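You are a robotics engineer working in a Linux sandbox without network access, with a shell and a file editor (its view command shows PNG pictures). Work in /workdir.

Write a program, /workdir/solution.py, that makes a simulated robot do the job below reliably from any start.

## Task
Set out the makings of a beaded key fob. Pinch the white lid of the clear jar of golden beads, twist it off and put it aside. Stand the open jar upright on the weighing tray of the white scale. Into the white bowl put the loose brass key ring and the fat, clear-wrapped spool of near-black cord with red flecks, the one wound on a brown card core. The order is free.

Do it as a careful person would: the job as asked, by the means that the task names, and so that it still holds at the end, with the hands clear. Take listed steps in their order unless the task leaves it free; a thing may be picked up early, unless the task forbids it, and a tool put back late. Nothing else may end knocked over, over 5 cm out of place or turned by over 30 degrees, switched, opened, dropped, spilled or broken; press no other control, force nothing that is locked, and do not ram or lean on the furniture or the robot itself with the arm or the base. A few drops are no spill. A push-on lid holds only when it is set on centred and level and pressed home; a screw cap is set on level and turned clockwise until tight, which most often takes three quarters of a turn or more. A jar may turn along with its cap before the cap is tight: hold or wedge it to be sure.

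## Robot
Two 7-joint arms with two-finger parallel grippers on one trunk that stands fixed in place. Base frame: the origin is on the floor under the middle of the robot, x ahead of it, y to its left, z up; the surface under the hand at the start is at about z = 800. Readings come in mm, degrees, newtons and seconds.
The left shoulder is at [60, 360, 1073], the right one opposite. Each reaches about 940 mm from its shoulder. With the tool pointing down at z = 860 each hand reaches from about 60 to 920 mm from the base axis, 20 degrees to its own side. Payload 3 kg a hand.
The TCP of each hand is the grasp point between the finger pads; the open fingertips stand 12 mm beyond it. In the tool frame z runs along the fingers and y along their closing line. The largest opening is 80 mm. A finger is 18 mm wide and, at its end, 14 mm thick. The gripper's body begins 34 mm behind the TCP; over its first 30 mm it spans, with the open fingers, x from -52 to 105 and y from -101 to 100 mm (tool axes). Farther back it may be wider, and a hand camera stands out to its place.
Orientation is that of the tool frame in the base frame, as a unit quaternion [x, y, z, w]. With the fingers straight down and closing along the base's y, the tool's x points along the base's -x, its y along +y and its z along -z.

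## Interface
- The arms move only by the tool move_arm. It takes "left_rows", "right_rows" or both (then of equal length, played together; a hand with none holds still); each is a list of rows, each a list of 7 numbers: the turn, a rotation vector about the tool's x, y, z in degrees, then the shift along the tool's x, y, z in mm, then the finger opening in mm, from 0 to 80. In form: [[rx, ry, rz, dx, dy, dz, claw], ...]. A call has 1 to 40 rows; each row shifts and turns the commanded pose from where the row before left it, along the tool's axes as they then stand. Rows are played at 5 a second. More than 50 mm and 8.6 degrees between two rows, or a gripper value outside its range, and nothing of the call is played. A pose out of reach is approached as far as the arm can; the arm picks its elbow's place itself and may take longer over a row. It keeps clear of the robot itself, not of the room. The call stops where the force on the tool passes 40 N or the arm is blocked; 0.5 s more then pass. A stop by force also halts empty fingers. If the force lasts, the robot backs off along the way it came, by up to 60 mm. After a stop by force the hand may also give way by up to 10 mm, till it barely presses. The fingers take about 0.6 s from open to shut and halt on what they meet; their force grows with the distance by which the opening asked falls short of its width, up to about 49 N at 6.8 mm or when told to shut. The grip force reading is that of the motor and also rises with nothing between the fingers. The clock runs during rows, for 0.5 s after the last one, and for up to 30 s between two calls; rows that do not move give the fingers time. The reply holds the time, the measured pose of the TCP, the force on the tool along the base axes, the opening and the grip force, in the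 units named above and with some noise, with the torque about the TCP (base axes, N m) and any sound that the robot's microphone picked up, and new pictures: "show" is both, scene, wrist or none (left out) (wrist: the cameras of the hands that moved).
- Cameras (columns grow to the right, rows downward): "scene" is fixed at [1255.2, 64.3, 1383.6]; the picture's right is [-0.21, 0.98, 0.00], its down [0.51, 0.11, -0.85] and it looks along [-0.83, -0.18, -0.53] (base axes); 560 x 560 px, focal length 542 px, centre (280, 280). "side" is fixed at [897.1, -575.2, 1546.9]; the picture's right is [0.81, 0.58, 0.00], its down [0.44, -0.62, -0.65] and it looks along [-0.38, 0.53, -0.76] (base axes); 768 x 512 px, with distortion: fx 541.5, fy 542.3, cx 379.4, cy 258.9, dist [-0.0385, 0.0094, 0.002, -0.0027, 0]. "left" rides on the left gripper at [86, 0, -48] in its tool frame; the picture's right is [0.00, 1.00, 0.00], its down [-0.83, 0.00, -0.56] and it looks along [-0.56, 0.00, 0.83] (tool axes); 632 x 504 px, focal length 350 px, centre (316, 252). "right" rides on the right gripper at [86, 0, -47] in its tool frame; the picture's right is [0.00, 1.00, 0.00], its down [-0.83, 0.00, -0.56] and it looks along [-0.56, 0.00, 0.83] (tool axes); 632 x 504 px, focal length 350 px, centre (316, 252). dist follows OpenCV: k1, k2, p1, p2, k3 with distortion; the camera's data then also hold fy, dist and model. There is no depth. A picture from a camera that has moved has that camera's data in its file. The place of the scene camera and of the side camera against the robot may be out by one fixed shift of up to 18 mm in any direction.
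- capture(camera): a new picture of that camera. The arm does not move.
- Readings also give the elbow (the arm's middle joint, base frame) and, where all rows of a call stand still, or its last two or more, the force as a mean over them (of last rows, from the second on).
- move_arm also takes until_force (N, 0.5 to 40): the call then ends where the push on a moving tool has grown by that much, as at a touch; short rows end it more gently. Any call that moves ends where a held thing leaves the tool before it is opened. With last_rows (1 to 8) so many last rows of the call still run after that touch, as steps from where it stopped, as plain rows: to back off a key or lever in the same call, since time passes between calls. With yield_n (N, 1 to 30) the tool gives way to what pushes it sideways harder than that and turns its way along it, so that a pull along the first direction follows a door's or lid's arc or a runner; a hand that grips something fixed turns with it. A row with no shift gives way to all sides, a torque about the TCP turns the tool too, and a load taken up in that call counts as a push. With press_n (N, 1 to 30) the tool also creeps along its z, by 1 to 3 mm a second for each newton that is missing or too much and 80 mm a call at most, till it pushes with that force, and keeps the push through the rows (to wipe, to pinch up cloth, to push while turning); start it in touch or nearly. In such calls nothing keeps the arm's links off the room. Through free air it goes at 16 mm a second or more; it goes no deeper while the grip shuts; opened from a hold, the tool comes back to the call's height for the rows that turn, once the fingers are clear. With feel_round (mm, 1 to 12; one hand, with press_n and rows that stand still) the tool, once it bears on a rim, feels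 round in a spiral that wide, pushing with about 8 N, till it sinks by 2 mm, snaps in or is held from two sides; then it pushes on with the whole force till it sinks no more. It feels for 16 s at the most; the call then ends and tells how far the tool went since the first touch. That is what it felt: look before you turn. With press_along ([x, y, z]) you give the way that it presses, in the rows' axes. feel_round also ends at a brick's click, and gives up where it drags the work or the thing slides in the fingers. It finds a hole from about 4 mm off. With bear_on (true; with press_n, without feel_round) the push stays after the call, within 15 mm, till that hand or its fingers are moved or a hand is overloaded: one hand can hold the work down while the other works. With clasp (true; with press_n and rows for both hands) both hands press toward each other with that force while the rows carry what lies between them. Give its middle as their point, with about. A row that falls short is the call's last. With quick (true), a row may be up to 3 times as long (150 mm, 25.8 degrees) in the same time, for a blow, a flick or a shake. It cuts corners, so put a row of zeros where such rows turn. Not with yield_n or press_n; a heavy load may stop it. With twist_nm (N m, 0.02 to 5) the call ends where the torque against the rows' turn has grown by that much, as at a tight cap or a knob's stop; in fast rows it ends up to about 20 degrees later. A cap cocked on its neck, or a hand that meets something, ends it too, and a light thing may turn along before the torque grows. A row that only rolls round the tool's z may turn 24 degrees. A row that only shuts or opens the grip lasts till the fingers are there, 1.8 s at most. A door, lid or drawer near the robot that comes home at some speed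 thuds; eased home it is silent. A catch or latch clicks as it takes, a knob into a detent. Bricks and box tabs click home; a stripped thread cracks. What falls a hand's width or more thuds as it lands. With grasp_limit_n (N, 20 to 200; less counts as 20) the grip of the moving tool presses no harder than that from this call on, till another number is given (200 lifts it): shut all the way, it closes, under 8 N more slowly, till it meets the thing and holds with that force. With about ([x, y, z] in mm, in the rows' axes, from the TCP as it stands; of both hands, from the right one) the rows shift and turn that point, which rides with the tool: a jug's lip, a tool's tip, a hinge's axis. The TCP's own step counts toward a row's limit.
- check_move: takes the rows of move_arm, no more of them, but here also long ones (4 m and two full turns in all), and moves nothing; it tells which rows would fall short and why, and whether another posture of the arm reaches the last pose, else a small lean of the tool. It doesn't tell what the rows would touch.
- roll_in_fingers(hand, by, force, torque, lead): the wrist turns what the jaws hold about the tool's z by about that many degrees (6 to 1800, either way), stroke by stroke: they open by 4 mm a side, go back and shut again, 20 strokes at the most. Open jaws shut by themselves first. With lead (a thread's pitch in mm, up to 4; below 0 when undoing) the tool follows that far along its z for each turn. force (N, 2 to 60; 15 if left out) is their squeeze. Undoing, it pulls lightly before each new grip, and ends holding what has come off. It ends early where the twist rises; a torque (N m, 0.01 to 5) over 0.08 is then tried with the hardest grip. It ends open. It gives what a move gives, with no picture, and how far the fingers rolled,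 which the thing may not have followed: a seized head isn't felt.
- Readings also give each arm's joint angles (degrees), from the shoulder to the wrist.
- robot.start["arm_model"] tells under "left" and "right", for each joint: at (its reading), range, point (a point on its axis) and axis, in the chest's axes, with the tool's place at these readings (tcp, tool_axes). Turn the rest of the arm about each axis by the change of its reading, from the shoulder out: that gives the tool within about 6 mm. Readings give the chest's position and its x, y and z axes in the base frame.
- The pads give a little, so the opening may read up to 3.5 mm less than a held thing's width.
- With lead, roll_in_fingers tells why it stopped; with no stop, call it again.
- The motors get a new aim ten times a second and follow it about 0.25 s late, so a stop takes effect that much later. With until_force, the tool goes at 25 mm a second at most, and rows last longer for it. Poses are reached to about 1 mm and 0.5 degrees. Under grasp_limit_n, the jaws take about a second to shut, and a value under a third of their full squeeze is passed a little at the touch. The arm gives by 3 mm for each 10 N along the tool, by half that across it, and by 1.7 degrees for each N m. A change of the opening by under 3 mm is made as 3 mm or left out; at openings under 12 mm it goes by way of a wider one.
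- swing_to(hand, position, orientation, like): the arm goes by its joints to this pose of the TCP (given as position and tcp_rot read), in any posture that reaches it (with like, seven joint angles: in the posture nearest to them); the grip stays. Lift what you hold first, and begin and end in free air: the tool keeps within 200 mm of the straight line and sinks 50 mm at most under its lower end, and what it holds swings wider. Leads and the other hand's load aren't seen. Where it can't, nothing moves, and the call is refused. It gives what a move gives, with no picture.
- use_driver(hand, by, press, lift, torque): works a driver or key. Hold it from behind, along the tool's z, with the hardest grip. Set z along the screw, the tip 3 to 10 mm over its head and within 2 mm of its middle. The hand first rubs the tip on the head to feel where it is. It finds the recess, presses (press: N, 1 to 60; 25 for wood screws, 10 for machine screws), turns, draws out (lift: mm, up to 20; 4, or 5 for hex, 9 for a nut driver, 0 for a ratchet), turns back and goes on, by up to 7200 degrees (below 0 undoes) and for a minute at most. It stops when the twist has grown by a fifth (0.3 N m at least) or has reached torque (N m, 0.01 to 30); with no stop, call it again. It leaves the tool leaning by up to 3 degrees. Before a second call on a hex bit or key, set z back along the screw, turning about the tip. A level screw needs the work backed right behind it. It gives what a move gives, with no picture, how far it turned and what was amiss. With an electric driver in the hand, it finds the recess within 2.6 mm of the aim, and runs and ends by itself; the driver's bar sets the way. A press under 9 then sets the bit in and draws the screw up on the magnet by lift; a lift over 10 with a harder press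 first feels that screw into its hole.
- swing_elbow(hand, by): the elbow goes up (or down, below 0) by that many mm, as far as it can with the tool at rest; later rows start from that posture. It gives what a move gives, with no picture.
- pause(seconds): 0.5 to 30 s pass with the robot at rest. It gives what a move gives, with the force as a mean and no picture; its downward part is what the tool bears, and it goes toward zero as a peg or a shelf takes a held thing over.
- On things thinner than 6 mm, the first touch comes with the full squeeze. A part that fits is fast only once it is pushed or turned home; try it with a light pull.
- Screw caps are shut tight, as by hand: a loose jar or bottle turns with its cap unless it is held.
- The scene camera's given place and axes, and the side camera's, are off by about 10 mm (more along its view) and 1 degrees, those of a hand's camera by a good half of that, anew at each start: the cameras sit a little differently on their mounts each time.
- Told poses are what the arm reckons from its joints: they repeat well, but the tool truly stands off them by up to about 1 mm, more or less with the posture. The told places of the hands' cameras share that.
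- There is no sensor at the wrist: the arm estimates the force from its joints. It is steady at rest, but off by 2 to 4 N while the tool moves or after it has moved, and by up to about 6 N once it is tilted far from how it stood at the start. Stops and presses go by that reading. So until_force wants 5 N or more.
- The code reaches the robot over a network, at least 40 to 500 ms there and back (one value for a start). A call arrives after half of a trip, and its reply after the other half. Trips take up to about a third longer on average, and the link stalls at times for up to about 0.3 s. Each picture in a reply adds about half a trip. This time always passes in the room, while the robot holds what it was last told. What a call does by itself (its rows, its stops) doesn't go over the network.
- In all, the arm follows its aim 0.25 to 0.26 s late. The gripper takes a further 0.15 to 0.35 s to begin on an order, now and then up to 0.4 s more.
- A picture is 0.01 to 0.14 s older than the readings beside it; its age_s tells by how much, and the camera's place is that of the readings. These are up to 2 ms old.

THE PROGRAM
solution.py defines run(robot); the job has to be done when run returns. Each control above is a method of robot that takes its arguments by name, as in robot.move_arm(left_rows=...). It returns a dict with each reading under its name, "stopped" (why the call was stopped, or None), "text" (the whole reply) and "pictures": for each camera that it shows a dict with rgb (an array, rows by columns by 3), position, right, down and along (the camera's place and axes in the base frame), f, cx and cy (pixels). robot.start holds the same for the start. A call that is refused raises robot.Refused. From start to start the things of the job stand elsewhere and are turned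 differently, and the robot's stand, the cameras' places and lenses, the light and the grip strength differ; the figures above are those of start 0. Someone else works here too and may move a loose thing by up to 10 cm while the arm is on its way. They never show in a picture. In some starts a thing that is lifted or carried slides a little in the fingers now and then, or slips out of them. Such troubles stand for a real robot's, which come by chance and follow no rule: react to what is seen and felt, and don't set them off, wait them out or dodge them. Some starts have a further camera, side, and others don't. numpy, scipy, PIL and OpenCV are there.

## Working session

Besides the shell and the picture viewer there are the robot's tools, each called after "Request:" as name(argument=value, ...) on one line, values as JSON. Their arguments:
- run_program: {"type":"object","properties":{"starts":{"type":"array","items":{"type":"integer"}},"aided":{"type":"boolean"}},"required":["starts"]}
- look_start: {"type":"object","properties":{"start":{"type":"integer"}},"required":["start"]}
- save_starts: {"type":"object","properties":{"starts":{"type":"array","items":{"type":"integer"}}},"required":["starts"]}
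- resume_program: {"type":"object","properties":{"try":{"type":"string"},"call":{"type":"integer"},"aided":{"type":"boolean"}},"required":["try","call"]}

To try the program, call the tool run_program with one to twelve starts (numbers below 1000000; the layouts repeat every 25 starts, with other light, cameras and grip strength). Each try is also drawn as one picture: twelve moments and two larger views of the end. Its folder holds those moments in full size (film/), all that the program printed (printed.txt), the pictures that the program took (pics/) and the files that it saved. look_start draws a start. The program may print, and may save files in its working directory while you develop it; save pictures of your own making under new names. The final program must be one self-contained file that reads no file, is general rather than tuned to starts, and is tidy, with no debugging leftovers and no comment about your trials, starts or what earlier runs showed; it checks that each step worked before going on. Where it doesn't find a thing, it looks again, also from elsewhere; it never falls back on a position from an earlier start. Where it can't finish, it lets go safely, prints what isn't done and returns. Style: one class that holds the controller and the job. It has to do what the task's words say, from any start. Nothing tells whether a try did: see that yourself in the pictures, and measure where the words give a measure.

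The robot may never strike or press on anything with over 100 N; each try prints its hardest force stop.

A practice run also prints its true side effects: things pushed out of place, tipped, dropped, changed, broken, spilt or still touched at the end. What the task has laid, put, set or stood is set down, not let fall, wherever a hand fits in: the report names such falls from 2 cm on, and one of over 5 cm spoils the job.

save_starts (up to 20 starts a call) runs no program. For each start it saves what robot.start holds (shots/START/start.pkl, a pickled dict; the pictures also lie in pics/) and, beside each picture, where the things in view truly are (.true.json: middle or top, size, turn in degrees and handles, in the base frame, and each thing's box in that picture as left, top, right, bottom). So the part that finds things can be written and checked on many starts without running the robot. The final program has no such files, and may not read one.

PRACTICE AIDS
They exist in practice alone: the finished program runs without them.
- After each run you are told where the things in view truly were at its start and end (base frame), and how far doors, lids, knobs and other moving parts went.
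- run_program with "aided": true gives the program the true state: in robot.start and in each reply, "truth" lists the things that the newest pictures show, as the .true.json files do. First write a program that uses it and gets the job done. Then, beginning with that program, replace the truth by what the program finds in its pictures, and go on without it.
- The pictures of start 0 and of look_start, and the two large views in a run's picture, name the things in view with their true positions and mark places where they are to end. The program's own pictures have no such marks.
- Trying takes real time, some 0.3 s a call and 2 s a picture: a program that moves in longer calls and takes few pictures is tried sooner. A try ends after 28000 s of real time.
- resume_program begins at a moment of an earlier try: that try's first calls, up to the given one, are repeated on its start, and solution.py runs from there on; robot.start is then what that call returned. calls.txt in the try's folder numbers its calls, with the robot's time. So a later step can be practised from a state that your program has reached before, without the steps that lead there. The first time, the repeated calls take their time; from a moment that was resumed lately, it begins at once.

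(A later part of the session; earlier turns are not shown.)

Request:
run_program(starts=[203,204,205,206,207,208,209,210,211,212,213,214])

```text
start 203: the program ran to its end; ended at 330 s after 205 calls; force stops 0; side effects: none; picture: runs/060_start203/film.png
truly, at the start (base frame, mm): bead jar middle [616.0, -234.0, 846.0], turned 105.0 degrees; wrapped red and teal spool middle [661.0, -331.0, 818.0], turned -90.0 degrees; bead bowl top [562.0, 0.0, 807.0], turned -68.0 degrees; brass key ring middle [590.0, -111.0, 802.0], turned 96.0 degrees; bench scale pan top [628.0, 190.0, 818.0], turned -90.0 degrees; bead jar lid middle [616.0, -234.0, 889.0], turned 105.0 degrees; bench scale middle [610.0, 190.0, 809.0], turned -90.0 degrees; wrapped coral spool middle [788.0, 136.0, 814.0], turned 72.0 degrees; wrapped lilac spool middle [777.0, 92.0, 814.0], turned 174.0 degrees; bench scale tare button middle [524.0, 135.0, 819.0], slid to -0.0 (shut 0.0, open 2.0); sea blue cord spool middle [882.0, -53.0, 956.0], turned -90.0 degrees; iceland blue cord spool middle [853.0, -52.0, 922.0], turned -90.0 degrees; bead bowl middle [562.0, 0.0, 823.0], turned -68.0 degrees; wrapped ivory spool middle [804.0, 244.0, 814.0], turned 46.0 degrees; blossom twin pack middle [835.0, 189.0, 814.0], turned -52.0 degrees; wave blue cord spool middle [882.0, -82.0, 956.0], turned -90.0 degrees
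truly, at the end (base frame, mm): bead jar middle [629.0, 189.0, 864.0], turned 18.0 degrees; wrapped red and teal spool middle [546.0, 13.0, 839.0], turned -95.0 degrees; bead bowl top [562.0, 0.0, 807.0], turned -68.0 degrees; brass key ring middle [561.0, 2.0, 809.0], turned -4.0 degrees; bench scale pan top [628.0, 190.0, 818.0], turned -90.0 degrees; bead jar lid middle [570.0, -400.0, 807.0], turned -146.0 degrees; order card middle [570.0, 620.0, 800.0], turned -94.0 degrees
truly, parts that move: bench scale tare button slides from 0 (shut) to 2 (open) mm: -0 at the start, -0 to -0 on the way, -0 at the end; mailing box lid turns from 0 (shut) to 115 (open) degrees: -0 at the start, -0 to -0 on the way, -0 at the end
Trouble: the open jar is not to be seen.
Trouble: the open jar is not to be seen.
Trouble: the open jar is not to be seen.
Trouble: the open jar is not to be seen.
Done: the lid twisted off and put aside
Done: the open jar on the scale
Done: the key ring in the bowl
Done: the spool in the bowl

start 204: the program ran to its end; ended at 235 s after 123 calls; force stops 0; side effects: none; picture: runs/060_start204/film.png
truly, at the start (base frame, mm): bead jar middle [604.0, -166.0, 846.0], turned 13.0 degrees; wrapped red and teal spool middle [661.0, -331.0, 818.0], turned -90.0 degrees; bead bowl top [631.0, 4.0, 807.0], turned 37.0 degrees; brass key ring middle [610.0, -90.0, 802.0], turned -53.0 degrees; bench scale pan top [628.0, 190.0, 818.0], turned -90.0 degrees; bead jar lid middle [604.0, -166.0, 889.0], turned 13.0 degrees; bench scale tare button middle [524.0, 135.0, 819.0], slid to -0.0 (shut 0.0, open 2.0); bench scale middle [610.0, 190.0, 809.0], turned -90.0 degrees; bead bowl middle [631.0, 4.0, 823.0], turned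 37.0 degrees; wrapped lilac spool middle [777.0, 92.0, 814.0], turned 174.0 degrees; wrapped coral spool middle [788.0, 136.0, 814.0], turned 72.0 degrees
truly, at the end (base frame, mm): bead jar middle [629.0, 192.0, 864.0], turned -75.0 degrees; wrapped red and teal spool middle [614.0, 19.0, 835.0], turned -88.0 degrees; bead bowl top [631.0, 4.0, 807.0], turned 37.0 degrees; brass key ring middle [630.0, 6.0, 809.0], turned -132.0 degrees; bench scale pan top [628.0, 190.0, 818.0], turned -90.0 degrees; order card middle [570.0, 620.0, 800.0], turned -94.0 degrees; bead jar lid middle [564.0, -275.0, 807.0], turned 123.0 degrees
truly, parts that move: bench scale tare button slides from 0 (shut) to 2 (open) mm: -0 at the start, -0 to -0 on the way, -0 at the end; mailing box lid turns from 0 (shut) to 115 (open) degrees: -0 at the start, -0 to -0 on the way, -0 at the end
Trouble: the open jar slipped out of the fingers.
Done: the lid twisted off and put aside
Done: the open jar on the scale
Done: the key ring in the bowl
Done: the spool in the bowl

start 205: the program ran to its end; ended at 251 s after 132 calls; force stops 0; side effects: none; picture: runs/060_start205/film.png
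truly, at the start (base frame, mm): bead jar middle [715.0, -109.0, 846.0], turned -86.0 degrees; wrapped red and teal spool middle [661.0, -231.0, 818.0], turned -90.0 degrees; bead bowl top [544.0, 76.0, 807.0], turned -9.0 degrees; brass key ring middle [552.0, -17.0, 802.0], turned -113.0 degrees; bench scale pan top [628.0, 290.0, 818.0], turned -90.0 degrees; bench scale tare button middle [524.0, 235.0, 819.0], slid to -0.0 (shut 0.0, open 2.0); bead bowl middle [544.0, 76.0, 823.0], turned -9.0 degrees; bench scale middle [610.0, 290.0, 809.0], turned -90.0 degrees; bead jar lid middle [715.0, -109.0, 889.0], turned -86.0 degrees; wrapped lilac spool middle [777.0, 191.0, 814.0], turned 174.0 degrees; wrapped coral spool middle [788.0, 236.0, 814.0], turned 72.0 degrees; iceland blue cord spool middle [853.0, 48.0, 922.0], turned -90.0 degrees; wrapped dusky rose spool middle [799.0, 58.0, 815.0], turned -17.0 degrees; prussian blue cord spool middle [853.0, 18.0, 922.0], turned -90.0 degrees; wrapped ivory spool middle [804.0, 343.0, 814.0], turned 46.0 degrees; sea blue cord spool middle [882.0, 47.0, 956.0], turned -90.0 degrees
truly, at the end (base frame, mm): bead jar middle [629.0, 288.0, 864.0], turned 178.0 degrees; wrapped red and teal spool middle [533.0, 82.0, 844.0], turned 36.0 degrees; bead bowl top [543.0, 77.0, 807.0], turned -9.0 degrees; brass key ring middle [542.0, 77.0, 809.0], turned 152.0 degrees; bench scale pan top [628.0, 290.0, 818.0], turned -90.0 degrees; bench scale tare button middle [524.0, 235.0, 819.0], slid to -0.0 (shut 0.0, open 2.0); bench scale middle [610.0, 290.0, 809.0], turned -90.0 degrees; sponge middle [570.0, -700.0, 816.0]; order card middle [570.0, 720.0, 800.0], turned -94.0 degrees
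truly, parts that move: bench scale tare button slides from 0 (shut) to 2 (open) mm: -0 at the start, -0 to -0 on the way, -0 at the end; mailing box lid turns from 0 (shut) to 115 (open) degrees: -0 at the start, -0 to -0 on the way, -0 at the end; printer power switch turns from -12 (shut) to 12 (open) degrees: -12 at the start, -12 to -12 on the way, -12 at the end
Trouble: the fingers closed to 0 mm, which is not the spool.
Done: the lid twisted off and put aside
Done: the open jar on the scale
Done: the key ring in the bowl
Done: the spool in the bowl

start 206: the program ran to its end; ended at 276 s after 144 calls; force stops 0; side effects: brass key ring was let fall 4 cm into its place; picture: runs/060_start206/film.png
truly, at the start (base frame, mm): bead jar middle [513.0, -59.0, 846.0], turned -40.0 degrees; wrapped red and teal spool middle [661.0, -281.0, 818.0], turned -90.0 degrees; bead bowl top [605.0, 64.0, 807.0], turned 163.0 degrees; brass key ring middle [633.0, -42.0, 802.0], turned -85.0 degrees; bench scale pan top [628.0, 240.0, 818.0], turned -90.0 degrees; bead jar lid middle [513.0, -59.0, 889.0], turned -40.0 degrees; bench scale middle [610.0, 240.0, 809.0], turned -90.0 degrees; bead bowl middle [605.0, 64.0, 823.0], turned 163.0 degrees; jade blue cord spool middle [853.0, -91.0, 922.0], turned -90.0 degrees; bench scale tare button middle [524.0, 185.0, 819.0], slid to -0.0 (shut 0.0, open 2.0); whale-fall blue cord spool middle [853.0, -61.0, 922.0], turned -90.0 degrees; blue cord cone middle [855.0, 350.0, 862.0], turned -90.0 degrees; navy twin pack middle [812.0, -210.0, 814.0], turned -93.0 degrees; wrapped ivory spool middle [804.0, 293.0, 814.0], turned 46.0 degrees; empty bobbin middle [785.0, 395.0, 822.0], turned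 110.0 degrees; slate twin pack middle [820.0, -164.0, 814.0], turned -110.0 degrees
truly, at the end (base frame, mm): bead jar middle [628.0, 236.0, 864.0], turned -128.0 degrees; wrapped red and teal spool middle [590.0, 79.0, 840.0], turned -100.0 degrees; bead bowl top [606.0, 64.0, 807.0], turned 163.0 degrees; brass key ring middle [610.0, 56.0, 809.0], turned -148.0 degrees; bench scale pan top [628.0, 240.0, 818.0], turned -90.0 degrees; bead jar lid middle [563.0, -362.0, 807.0], turned 70.0 degrees; order card middle [570.0, 670.0, 800.0], turned -94.0 degrees; bench scale middle [610.0, 240.0, 809.0], turned -90.0 degrees; bench scale tare button middle [524.0, 185.0, 819.0], slid to -0.0 (shut 0.0, open 2.0); sponge middle [570.0, -750.0, 816.0]
truly, parts that move: bench scale tare button slides from 0 (shut) to 2 (open) mm: -0 at the start, -0 to -0 on the way, -0 at the end; mailing box lid turns from 0 (shut) to 115 (open) degrees: -0 at the start, -0 to -0 on the way, -0 at the end
Trouble: the ring slipped out of the fingers.
Trouble: the ring slipped out of the fingers.
Trouble: the ring slipped out of the fingers.
Done: the lid twisted off and put aside
Done: the open jar on the scale
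Done: the key ring in the bowl
Done: the spool in the bowl

start 207: the program ran to its end; ended at 257 s after 111 calls; force stops 0; side effects: none; picture: runs/060_start207/film.png
truly, at the start (base frame, mm): bead jar middle [568.0, -327.0, 846.0], turned 9.0 degrees; wrapped red and teal spool middle [711.0, -281.0, 818.0], turned -90.0 degrees; bead bowl top [690.0, 61.0, 807.0], turned 174.0 degrees; brass key ring middle [671.0, -40.0, 802.0], turned 153.0 degrees; bench scale pan top [678.0, 240.0, 818.0], turned -90.0 degrees; bead jar lid middle [568.0, -327.0, 889.0], turned 9.0 degrees; bench scale tare button middle [574.0, 185.0, 819.0], slid to -0.0 (shut 0.0, open 2.0); bench scale middle [660.0, 240.0, 809.0], turned -90.0 degrees; bead bowl middle [690.0, 61.0, 823.0], turned 174.0 degrees; wrapped lilac spool middle [827.0, 142.0, 814.0], turned 174.0 degrees; wrapped coral spool middle [838.0, 186.0, 814.0], turned 72.0 degrees; iceland blue cord spool middle [903.0, -2.0, 922.0], turned -90.0 degrees; wrapped ivory spool middle [854.0, 294.0, 814.0], turned 46.0 degrees; wrapped dusky rose spool middle [849.0, 8.0, 815.0], turned -17.0 degrees; prussian blue cord spool middle [903.0, -32.0, 922.0], turned -90.0 degrees; navy twin pack middle [862.0, -210.0, 814.0], turned -93.0 degrees
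truly, at the end (base frame, mm): bead jar middle [683.0, 241.0, 864.0], turned -75.0 degrees; wrapped red and teal spool middle [680.0, 70.0, 839.0], turned -98.0 degrees; bead bowl top [689.0, 61.0, 807.0], turned 175.0 degrees; brass key ring middle [690.0, 61.0, 809.0], turned 74.0 degrees; bench scale pan top [678.0, 240.0, 818.0], turned -90.0 degrees; bead jar lid middle [712.0, -409.0, 807.0], turned 118.0 degrees; order card middle [620.0, 670.0, 800.0], turned -94.0 degrees; bench scale tare button middle [574.0, 185.0, 819.0], slid to -0.0 (shut 0.0, open 2.0); bench scale middle [660.0, 240.0, 809.0], turned -90.0 degrees
truly, parts that move: bench scale tare button slides from 0 (shut) to 2 (open) mm: -0 at the start, -0 to -0 on the way, -0 at the end; mailing box lid turns from 0 (shut) to 115 (open) degrees: -0 at the start, -0 to -0 on the way, -0 at the end
Done: the lid twisted off and put aside
Done: the open jar on the scale
Done: the key ring in the bowl
Done: the spool in the bowl

start 208: the program ran to its end; ended at 227 s after 109 calls; force stops 0; side effects: none; picture: runs/060_start208/film.png
truly, at the start (base frame, mm): bead jar middle [697.0, -98.0, 846.0], turned 143.0 degrees; wrapped red and teal spool middle [711.0, -281.0, 818.0], turned -90.0 degrees; bead bowl top [575.0, 48.0, 807.0], turned -82.0 degrees; brass key ring middle [574.0, -74.0, 802.0], turned -93.0 degrees; bench scale pan top [678.0, 240.0, 818.0], turned -90.0 degrees; bead jar lid middle [697.0, -98.0, 889.0], turned 143.0 degrees; bench scale tare button middle [574.0, 185.0, 819.0], slid to -0.0 (shut 0.0, open 2.0); bead bowl middle [575.0, 48.0, 823.0], turned -82.0 degrees; bench scale middle [660.0, 240.0, 809.0], turned -90.0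 degrees; wrapped lilac spool middle [827.0, 142.0, 814.0], turned 174.0 degrees; wrapped coral spool middle [838.0, 186.0, 814.0], turned 72.0 degrees; jade blue cord spool middle [903.0, -91.0, 922.0], turned -90.0 degrees; navy twin pack middle [862.0, -210.0, 814.0], turned -93.0 degrees; iceland blue cord spool middle [903.0, -2.0, 922.0], turned -90.0 degrees; whale-fall blue cord spool middle [903.0, -61.0, 922.0], turned -90.0 degrees; slate twin pack middle [870.0, -163.0, 814.0], turned -110.0 degrees
truly, at the end (base frame, mm): bead jar middle [678.0, 223.0, 864.0], turned 48.0 degrees; wrapped red and teal spool middle [566.0, 58.0, 839.0], turned -97.0 degrees; bead bowl top [575.0, 48.0, 807.0], turned -82.0 degrees; brass key ring middle [575.0, 48.0, 809.0], turned 176.0 degrees; bench scale pan top [678.0, 240.0, 818.0], turned -90.0 degrees; bead jar lid middle [603.0, -351.0, 807.0], turned -107.0 degrees; order card middle [620.0, 670.0, 800.0], turned -94.0 degrees; bench scale tare button middle [574.0, 185.0, 819.0], slid to -0.0 (shut 0.0, open 2.0); bench scale middle [660.0, 240.0, 809.0], turned -90.0 degrees
truly, parts that move: bench scale tare button slides from 0 (shut) to 2 (open) mm: -0 at the start, -0 to -0 on the way, -0 at the end; mailing box lid turns from 0 (shut) to 115 (open) degrees: -0 at the start, -0 to -0 on the way, -0 at the end
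Done: the lid twisted off and put aside
Done: the open jar on the scale
Done: the key ring in the bowl
Done: the spool in the bowl

start 209: the program ran to its end; ended at 289 s after 117 calls; force stops 0; side effects: none; picture: runs/060_start209/film.png
truly, at the start (base frame, mm): bead jar middle [649.0, -241.0, 846.0], turned -93.0 degrees; wrapped red and teal spool middle [761.0, -281.0, 818.0], turned -90.0 degrees; bead bowl top [675.0, 31.0, 807.0], turned 118.0 degrees; brass key ring middle [703.0, -64.0, 802.0], turned 60.0 degrees; bench scale pan top [728.0, 240.0, 818.0], turned -90.0 degrees; bead jar lid middle [649.0, -241.0, 889.0], turned -93.0 degrees; bench scale tare button middle [624.0, 185.0, 819.0], slid to -0.0 (shut 0.0, open 2.0); bench scale middle [710.0, 240.0, 809.0], turned -90.0 degrees; bead bowl middle [675.0, 31.0, 823.0], turned 118.0 degrees; wrapped lilac spool middle [877.0, 142.0, 814.0], turned 174.0 degrees; wrapped coral spool middle [888.0, 186.0, 814.0], turned 72.0 degrees; wrapped ivory spool middle [904.0, 294.0, 814.0], turned 46.0 degrees; blossom twin pack middle [935.0, 239.0, 814.0], turned -52.0 degrees; iceland blue cord spool middle [953.0, -2.0, 922.0], turned -90.0 degrees; empty bobbin middle [885.0, 395.0, 822.0], turned 110.0 degrees; sea blue cord spool middle [982.0, -3.0, 956.0], turned -90.0 degrees
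truly, at the end (base frame, mm): bead jar middle [729.0, 240.0, 864.0], turned 176.0 degrees; wrapped red and teal spool middle [658.0, 45.0, 833.0], turned -85.0 degrees; bead bowl top [676.0, 31.0, 807.0], turned 117.0 degrees; brass key ring middle [674.0, 31.0, 809.0], turned -70.0 degrees; bench scale pan top [728.0, 240.0, 818.0], turned -90.0 degrees; bead jar lid middle [655.0, -361.0, 807.0], turned 17.0 degrees
truly, parts that move: bench scale tare button slides from 0 (shut) to 2 (open) mm: -0 at the start, -0 to -0 on the way, -0 at the end; mailing box lid turns from 0 (shut) to 115 (open) degrees: -0 at the start, -0 to -0 on the way, -0 at the end
Done: the lid twisted off and put aside
Done: the open jar on the scale
Done: the key ring in the bowl
Done: the spool in the bowl

start 210: the program ran to its end; ended at 211 s after 108 calls; force stops 0; side effects: none; picture: runs/060_start210/film.png
truly, at the start (base frame, mm): bead jar middle [613.0, -125.0, 846.0], turned -131.0 degrees; wrapped red and teal spool middle [761.0, -231.0, 818.0], turned -90.0 degrees; bead bowl top [627.0, 121.0, 807.0], turned -90.0 degrees; brass key ring middle [745.0, 11.0, 802.0], turned 39.0 degrees; bench scale pan top [728.0, 290.0, 818.0], turned -90.0 degrees; bead jar lid middle [613.0, -125.0, 889.0], turned -131.0 degrees; bench scale tare button middle [624.0, 235.0, 819.0], slid to -0.0 (shut 0.0, open 2.0); bead bowl middle [627.0, 121.0, 823.0], turned -90.0 degrees; bench scale middle [710.0, 290.0, 809.0], turned -90.0 degrees
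truly, at the end (base frame, mm): bead jar middle [737.0, 281.0, 864.0], turned 140.0 degrees; wrapped red and teal spool middle [608.0, 136.0, 834.0], turned -84.0 degrees; bead bowl top [627.0, 121.0, 807.0], turned -90.0 degrees; brass key ring middle [628.0, 121.0, 809.0], turned -95.0 degrees; bench scale pan top [728.0, 290.0, 818.0], turned -90.0 degrees; bench scale tare button middle [624.0, 235.0, 819.0], slid to -0.0 (shut 0.0, open 2.0); bead jar lid middle [661.0, -304.0, 807.0], turned -22.0 degrees; bench scale middle [710.0, 290.0, 809.0], turned -90.0 degrees; sponge middle [670.0, -700.0, 816.0]
truly, parts that move: bench scale tare button slides from 0 (shut) to 2 (open) mm: -0 at the start, -0 to -0 on the way, -0 at the end; mailing box lid turns from 0 (shut) to 115 (open) degrees: -0 at the start, -0 to -0 on the way, -0 at the end
Done: the lid twisted off and put aside
Done: the open jar on the scale
Done: the key ring in the bowl
Done: the spool in the bowl

start 211: the program ran to its end; ended at 219 s after 111 calls; force stops 0; side effects: none; picture: runs/060_start211/film.png
truly, at the start (base frame, mm): bead jar middle [720.0, -199.0, 846.0], turned -91.0 degrees; wrapped red and teal spool middle [761.0, -281.0, 818.0], turned -90.0 degrees; bead bowl top [702.0, 72.0, 807.0], turned -180.0 degrees; brass key ring middle [741.0, -30.0, 802.0], turned 53.0 degrees; bench scale pan top [728.0, 240.0, 818.0], turned -90.0 degrees; bead jar lid middle [720.0, -199.0, 889.0], turned -91.0 degrees; bench scale tare button middle [624.0, 185.0, 819.0], slid to -0.0 (shut 0.0, open 2.0); bench scale middle [710.0, 240.0, 809.0], turned -90.0 degrees; bead bowl middle [702.0, 72.0, 823.0], turned -180.0 degrees; wrapped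 lilac spool middle [877.0, 141.0, 814.0], turned 174.0 degrees; wrapped coral spool middle [888.0, 186.0, 814.0], turned 72.0 degrees; wrapped ivory spool middle [904.0, 293.0, 814.0], turned 46.0 degrees; iceland blue cord spool middle [953.0, -2.0, 922.0], turned -90.0 degrees; jade blue cord spool middle [953.0, -91.0, 922.0], turned -90.0 degrees; blossom twin pack middle [935.0, 239.0, 814.0], turned -52.0 degrees; sea blue cord spool middle [982.0, -3.0, 956.0], turned -90.0 degrees
truly, at the end (base frame, mm): bead jar middle [732.0, 238.0, 864.0], turned 175.0 degrees; wrapped red and teal spool middle [692.0, 83.0, 840.0], turned -103.0 degrees; bead bowl top [702.0, 72.0, 807.0], turned -180.0 degrees; brass key ring middle [701.0, 72.0, 809.0], turned -59.0 degrees; bench scale pan top [728.0, 240.0, 818.0], turned -90.0 degrees; bead jar lid middle [664.0, -352.0, 807.0], turned 18.0 degrees
truly, parts that move: bench scale tare button slides from 0 (shut) to 2 (open) mm: -0 at the start, -0 to -0 on the way, -0 at the end; mailing box lid turns from 0 (shut) to 115 (open) degrees: -0 at the start, -0 to -0 on the way, -0 at the end
Done: the lid twisted off and put aside
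Done: the open jar on the scale
Done: the key ring in the bowl
Done: the spool in the bowl

start 212: the program ran to its end; ended at 224 s after 114 calls; force stops 0; side effects: none; picture: runs/060_start212/film.png
truly, at the start (base frame, mm): bead jar middle [570.0, -204.0, 846.0], turned 118.0 degrees; wrapped red and teal spool middle [711.0, -331.0, 818.0], turned -90.0 degrees; bead bowl top [702.0, 3.0, 807.0], turned -158.0 degrees; brass key ring middle [608.0, -126.0, 802.0], turned 144.0 degrees; bench scale pan top [678.0, 190.0, 818.0], turned -90.0 degrees; bead jar lid middle [570.0, -204.0, 889.0], turned 118.0 degrees; bench scale tare button middle [574.0, 135.0, 819.0], slid to -0.0 (shut 0.0, open 2.0); bench scale middle [660.0, 190.0, 809.0], turned -90.0 degrees; bead bowl middle [702.0, 3.0, 823.0], turned -158.0 degrees; wrapped lilac spool middle [827.0, 92.0, 814.0], turned 174.0 degrees; wrapped coral spool middle [838.0, 136.0, 814.0], turned 72.0 degrees; iceland blue cord spool middle [903.0, -52.0, 922.0], turned -90.0 degrees; sea blue cord spool middle [932.0, -53.0, 956.0], turned -90.0 degrees; wrapped ivory spool middle [854.0, 244.0, 814.0], turned 46.0 degrees; prussian blue cord spool middle [903.0, -82.0, 922.0], turned -90.0 degrees; blossom twin pack middle [885.0, 189.0, 814.0], turned -52.0 degrees
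truly, at the end (base frame, mm): bead jar middle [672.0, 198.0, 864.0], turned 24.0 degrees; wrapped red and teal spool middle [692.0, 13.0, 839.0], turned -98.0 degrees; bead bowl top [702.0, 3.0, 807.0], turned -158.0 degrees; brass key ring middle [699.0, 3.0, 809.0], turned 121.0 degrees; bench scale pan top [678.0, 190.0, 818.0], turned -90.0 degrees; bead jar lid middle [610.0, -410.0, 807.0], turned -129.0 degrees; order card middle [620.0, 620.0, 800.0], turned -94.0 degrees
truly, parts that move: bench scale tare button slides from 0 (shut) to 2 (open) mm: -0 at the start, -0 to -0 on the way, -0 at the end; mailing box lid turns from 0 (shut) to 115 (open) degrees: -0 at the start, -0 to -0 on the way, -0 at the end
Done: the lid twisted off and put aside
Done: the open jar on the scale
Done: the key ring in the bowl
Done: the spool in the bowl

start 213: the program ran to its end; ended at 233 s after 115 calls; force stops 0; side effects: none; picture: runs/060_start213/film.png
truly, at the start (base frame, mm): bead jar middle [680.0, -139.0, 846.0], turned -147.0 degrees; wrapped red and teal spool middle [661.0, -331.0, 818.0], turned -90.0 degrees; bead bowl top [553.0, -2.0, 807.0], turned -83.0 degrees; brass key ring middle [492.0, -122.0, 802.0], turned -93.0 degrees; bench scale pan top [628.0, 190.0, 818.0], turned -90.0 degrees; bench scale middle [610.0, 190.0, 809.0], turned -90.0 degrees; bench scale tare button middle [524.0, 135.0, 819.0], slid to -0.0 (shut 0.0, open 2.0); bead jar lid middle [680.0, -139.0, 889.0], turned -147.0 degrees; bead bowl middle [553.0, -2.0, 823.0], turned -83.0 degrees; wrapped lilac spool middle [777.0, 91.0, 814.0], turned 174.0 degrees; wrapped coral spool middle [788.0, 136.0, 814.0], turned 72.0 degrees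; wrapped ivory spool middle [804.0, 243.0, 814.0], turned 46.0 degrees; iceland blue cord spool middle [853.0, -52.0, 922.0], turned -90.0 degrees; sea blue cord spool middle [882.0, -53.0, 956.0], turned -90.0 degrees; blossom twin pack middle [835.0, 189.0, 814.0], turned -52.0 degrees; blue cord cone middle [855.0, 300.0, 862.0], turned -90.0 degrees
truly, at the end (base frame, mm): bead jar middle [630.0, 205.0, 864.0], turned 118.0 degrees; wrapped red and teal spool middle [537.0, 12.0, 834.0], turned -87.0 degrees; bead bowl top [554.0, -2.0, 807.0], turned -83.0 degrees; brass key ring middle [555.0, -2.0, 809.0], turned -157.0 degrees; bench scale pan top [628.0, 190.0, 818.0], turned -90.0 degrees; bead jar lid middle [564.0, -413.0, 807.0], turned -38.0 degrees; order card middle [570.0, 620.0, 800.0], turned -94.0 degrees
truly, parts that move: bench scale tare button slides from 0 (shut) to 2 (open) mm: -0 at the start, -0 to -0 on the way, -0 at the end; mailing box lid turns from 0 (shut) to 115 (open) degrees: -0 at the start, -0 to -0 on the way, -0 at the end
Done: the lid twisted off and put aside
Done: the open jar on the scale
Done: the key ring in the bowl
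Done: the spool in the bowl

start 214: the program ran to its end; ended at 220 s after 113 calls; force stops 0; side effects: none; picture: runs/060_start214/film.png
truly, at the start (base frame, mm): bead jar middle [606.0, -412.0, 846.0], turned -73.0 degrees; wrapped red and teal spool middle [711.0, -331.0, 818.0], turned -90.0 degrees; bead bowl top [656.0, 5.0, 807.0], turned 143.0 degrees; brass key ring middle [570.0, -107.0, 802.0], turned -99.0 degrees; bench scale pan top [678.0, 190.0, 818.0], turned -90.0 degrees; bead jar lid middle [606.0, -412.0, 889.0], turned -73.0 degrees; bench scale tare button middle [574.0, 135.0, 819.0], slid to -0.0 (shut 0.0, open 2.0)
truly, at the end (base frame, mm): bead jar middle [674.0, 190.0, 864.0], turned -162.0 degrees; wrapped red and teal spool middle [645.0, 14.0, 839.0], turned -97.0 degrees; bead bowl top [656.0, 5.0, 807.0], turned 143.0 degrees; brass key ring middle [654.0, 6.0, 809.0], turned -153.0 degrees; bench scale pan top [678.0, 190.0, 818.0], turned -90.0 degrees; order card middle [620.0, 620.0, 800.0], turned -94.0 degrees; bead jar lid middle [612.0, -265.0, 807.0], turned 37.0 degrees
truly, parts that move: bench scale tare button slides from 0 (shut) to 2 (open) mm: -0 at the start, -0 to -0 on the way, -0 at the end; mailing box lid turns from 0 (shut) to 115 (open) degrees: -0 at the start, -0 to -0 on the way, -0 at the end
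Done: the lid twisted off and put aside
Done: the open jar on the scale
Done: the key ring in the bowl
Done: the spool in the bowl
```

```bash
cd /workdir && cmp solution.py dev/core.py && echo same && ls runs | tail -15 && cat runs/060_start205/printed.txt && cat runs/060_start203/printed.txt
```

```text
same
059_start200
059_start201
059_start202
060_start203
060_start204
060_start205
060_start206
060_start207
060_start208
060_start209
060_start210
060_start211
060_start212
060_start213
060_start214
Trouble: the fingers closed to 0 mm, which is not the spool.
Done: the lid twisted off and put aside
Done: the open jar on the scale
Done: the key ring in the bowl
Done: the spool in the bowl
Trouble: the open jar is not to be seen.
Trouble: the open jar is not to be seen.
Trouble: the open jar is not to be seen.
Trouble: the open jar is not to be seen.
Done: the lid twisted off and put aside
Done: the open jar on the scale
Done: the key ring in the bowl
Done: the spool in the bowl
```

View /workdir/runs/060_start205/film.png

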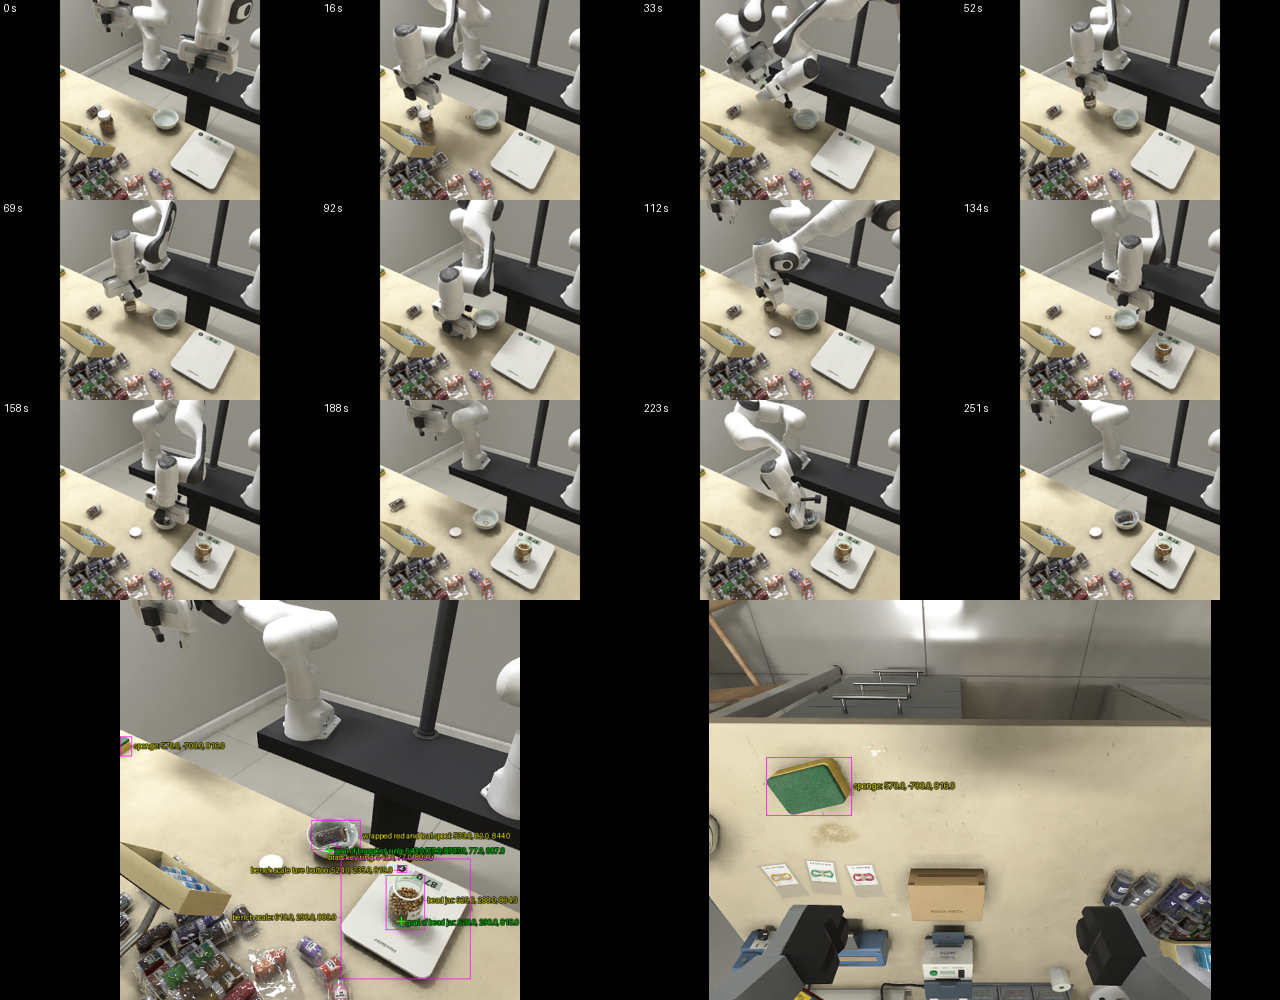

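```bash
cd /workdir && cat dev/pp.py; ls runs/060_start203 runs/060_start203/pics | head -150; cat runs/060_start203/calls.txt | cut -c1-140 | head -120
```

```text
import sys,cv2,json,numpy as np,glob
run=sys.argv[1]; ims=[]
for n in sys.argv[2:]:
    f=glob.glob(f'/workdir/runs/{run}/pics/{int(n):03d}_*.png')[0]
    j=json.load(open(f[:-3]+'json'))
    im=cv2.resize(cv2.imread(f),(421,336),interpolation=cv2.INTER_AREA)
    pos=j.get('position')
    cv2.putText(im,f'{n} {np.round(pos).astype(int).tolist() if pos else ""}',(4,16),0,0.5,(0,0,255),1); ims.append(im)
while len(ims)%3: ims.append(ims[0]*0)
cv2.imwrite('/tmp/a.png',np.vstack([np.hstack(ims[i:i+3]) for i in range(0,len(ims),3)]))
runs/060_start203:
calls.txt
film
film.png
pics
printed.txt
solution.py

runs/060_start203/pics:
000_left.json
000_left.png
000_right.json
000_right.png
000_scene.json
000_scene.png
000_side.json
000_side.png
007_right.json
007_right.png
011_right.json
011_right.png
013_right.json
013_right.png
016_right.json
016_right.png
040_right.json
040_right.png
049_right.json
049_right.png
057_right.json
057_right.png
061_left.json
061_left.png
063_left.json
063_left.png
066_left.json
066_left.png
068_left.json
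068_left.png
071_left.json
071_left.png
073_left.json
073_left.png
075_left.json
075_left.png
078_left.json
078_left.png
080_left.json
080_left.png
082_left.json
082_left.png
086_left.json
086_left.png
092_left.json
092_left.png
094_left.json
094_left.png
096_left.json
096_left.png
099_left.json
099_left.png
101_left.json
101_left.png
103_left.json
103_left.png
105_left.json
105_left.png
108_left.json
108_left.png
110_left.json
110_left.png
115_left.json
115_left.png
118_left.json
118_left.png
120_left.json
120_left.png
122_left.json
122_left.png
124_left.json
124_left.png
127_left.json
127_left.png
129_left.json
129_left.png
131_left.json
131_left.png
133_left.json
133_left.png
139_left.json
139_left.png
141_left.json
141_left.png
143_left.json
143_left.png
145_left.json
145_left.png
148_left.json
148_left.png
150_left.json
150_left.png
152_left.json
152_left.png
154_left.json
154_left.png
156_left.json
156_left.png
159_left.json
159_left.png
161_left.json
161_left.png
163_left.json
163_left.png
165_left.json
165_left.png
171_left.json
171_left.png
173_left.json
173_left.png
175_left.json
175_left.png
177_left.json
177_left.png
189_left.json
189_left.png
192_right.json
192_right.png
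195_right.json
195_right.png
197_right.json
197_right.png
204_right.json
204_right.png
208_right.json
208_right.png
210_right.json
210_right.png
212_right.json
212_right.png
222_right.json
222_right.png
227_right.json
227_right.png
229_right.json
229_right.png
232_left.json
232_left.png
236_right.json
236_right.png
1 1.0 s move_arm
2 3.5 s move_arm
3 4.5 s move_arm
4 6.7 s move_arm
5 9.3 s move_arm
6 9.4 s capture
7 12.5 s move_arm
8 14.2 s move_arm
9 14.3 s capture
10 17.3 s move_arm
11 17.4 s capture
12 19.4 s move_arm
13 19.5 s capture
14 23.3 s move_arm
15 25.5 s move_arm
16 26.7 s move_arm
17 29.0 s move_arm
18 31.4 s move_arm
19 35.1 s move_arm
20 37.3 s move_arm
21 39.3 s move_arm
22 43.9 s move_arm
23 45.4 s move_arm
24 46.8 s move_arm
25 50.0 s move_arm
26 56.0 s move_arm
27 59.9 s move_arm
28 61.3 s move_arm
29 62.4 s move_arm
30 62.5 s capture
31 66.1 s move_arm
32 69.6 s move_arm
33 71.5 s move_arm
34 79.8 s move_arm
35 80.8 s move_arm
36 81.7 s move_arm
37 81.8 s capture
38 88.8 s move_arm
39 93.9 s move_arm
40 95.3 s move_arm
41 96.3 s move_arm
42 98.4 s move_arm
43 98.6 s capture
44 100.0 s move_arm
45 102.0 s move_arm
46 102.2 s capture
47 105.1 s move_arm
48 105.3 s capture
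49 108.1 s move_arm
50 108.2 s capture
51 109.7 s move_arm
52 110.0 s capture
53 112.1 s move_arm
54 112.3 s capture
55 114.4 s move_arm
56 114.5 s capture
57 116.5 s move_arm
58 116.7 s capture
59 118.5 s move_arm
60 118.7 s capture
61 121.4 s move_arm
62 121.5 s capture
63 123.7 s move_arm
64 123.8 s capture
65 126.5 s move_arm
66 128.1 s move_arm
67 128.2 s capture
68 129.5 s move_arm
69 130.8 s move_arm
70 131.8 s move_arm
71 133.8 s move_arm
72 133.9 s capture
73 136.7 s move_arm
74 136.8 s capture
75 138.8 s move_arm
76 139.0 s capture
77 141.2 s move_arm
78 141.3 s capture
79 143.5 s move_arm
80 143.7 s capture
81 145.4 s move_arm
82 145.6 s capture
83 147.5 s move_arm
84 147.6 s capture
85 149.3 s move_arm
86 149.4 s capture
87 151.3 s move_arm
88 151.4 s capture
89 152.7 s move_arm
90 154.0 s move_arm
91 155.0 s move_arm
92 156.8 s move_arm
93 157.0 s capture
94 159.7 s move_arm
95 159.8 s capture
96 162.0 s move_arm
97 162.1 s capture
98 164.2 s move_arm
99 164.4 s capture
100 166.8 s move_arm
101 166.9 s capture
102 168.8 s move_arm
103 169.0 s capture
104 170.8 s move_arm
105 171.0 s capture
106 172.5 s move_arm
107 172.6 s capture
108 174.5 s move_arm
109 174.6 s capture
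110 175.9 s move_arm
111 177.2 s move_arm
112 178.2 s move_arm
113 180.1 s move_arm
114 180.2 s capture
115 183.0 s move_arm
116 183.1 s capture
117 185.1 s move_arm
118 185.3 s capture
119 187.3 s move_arm
120 187.5 s capture
```

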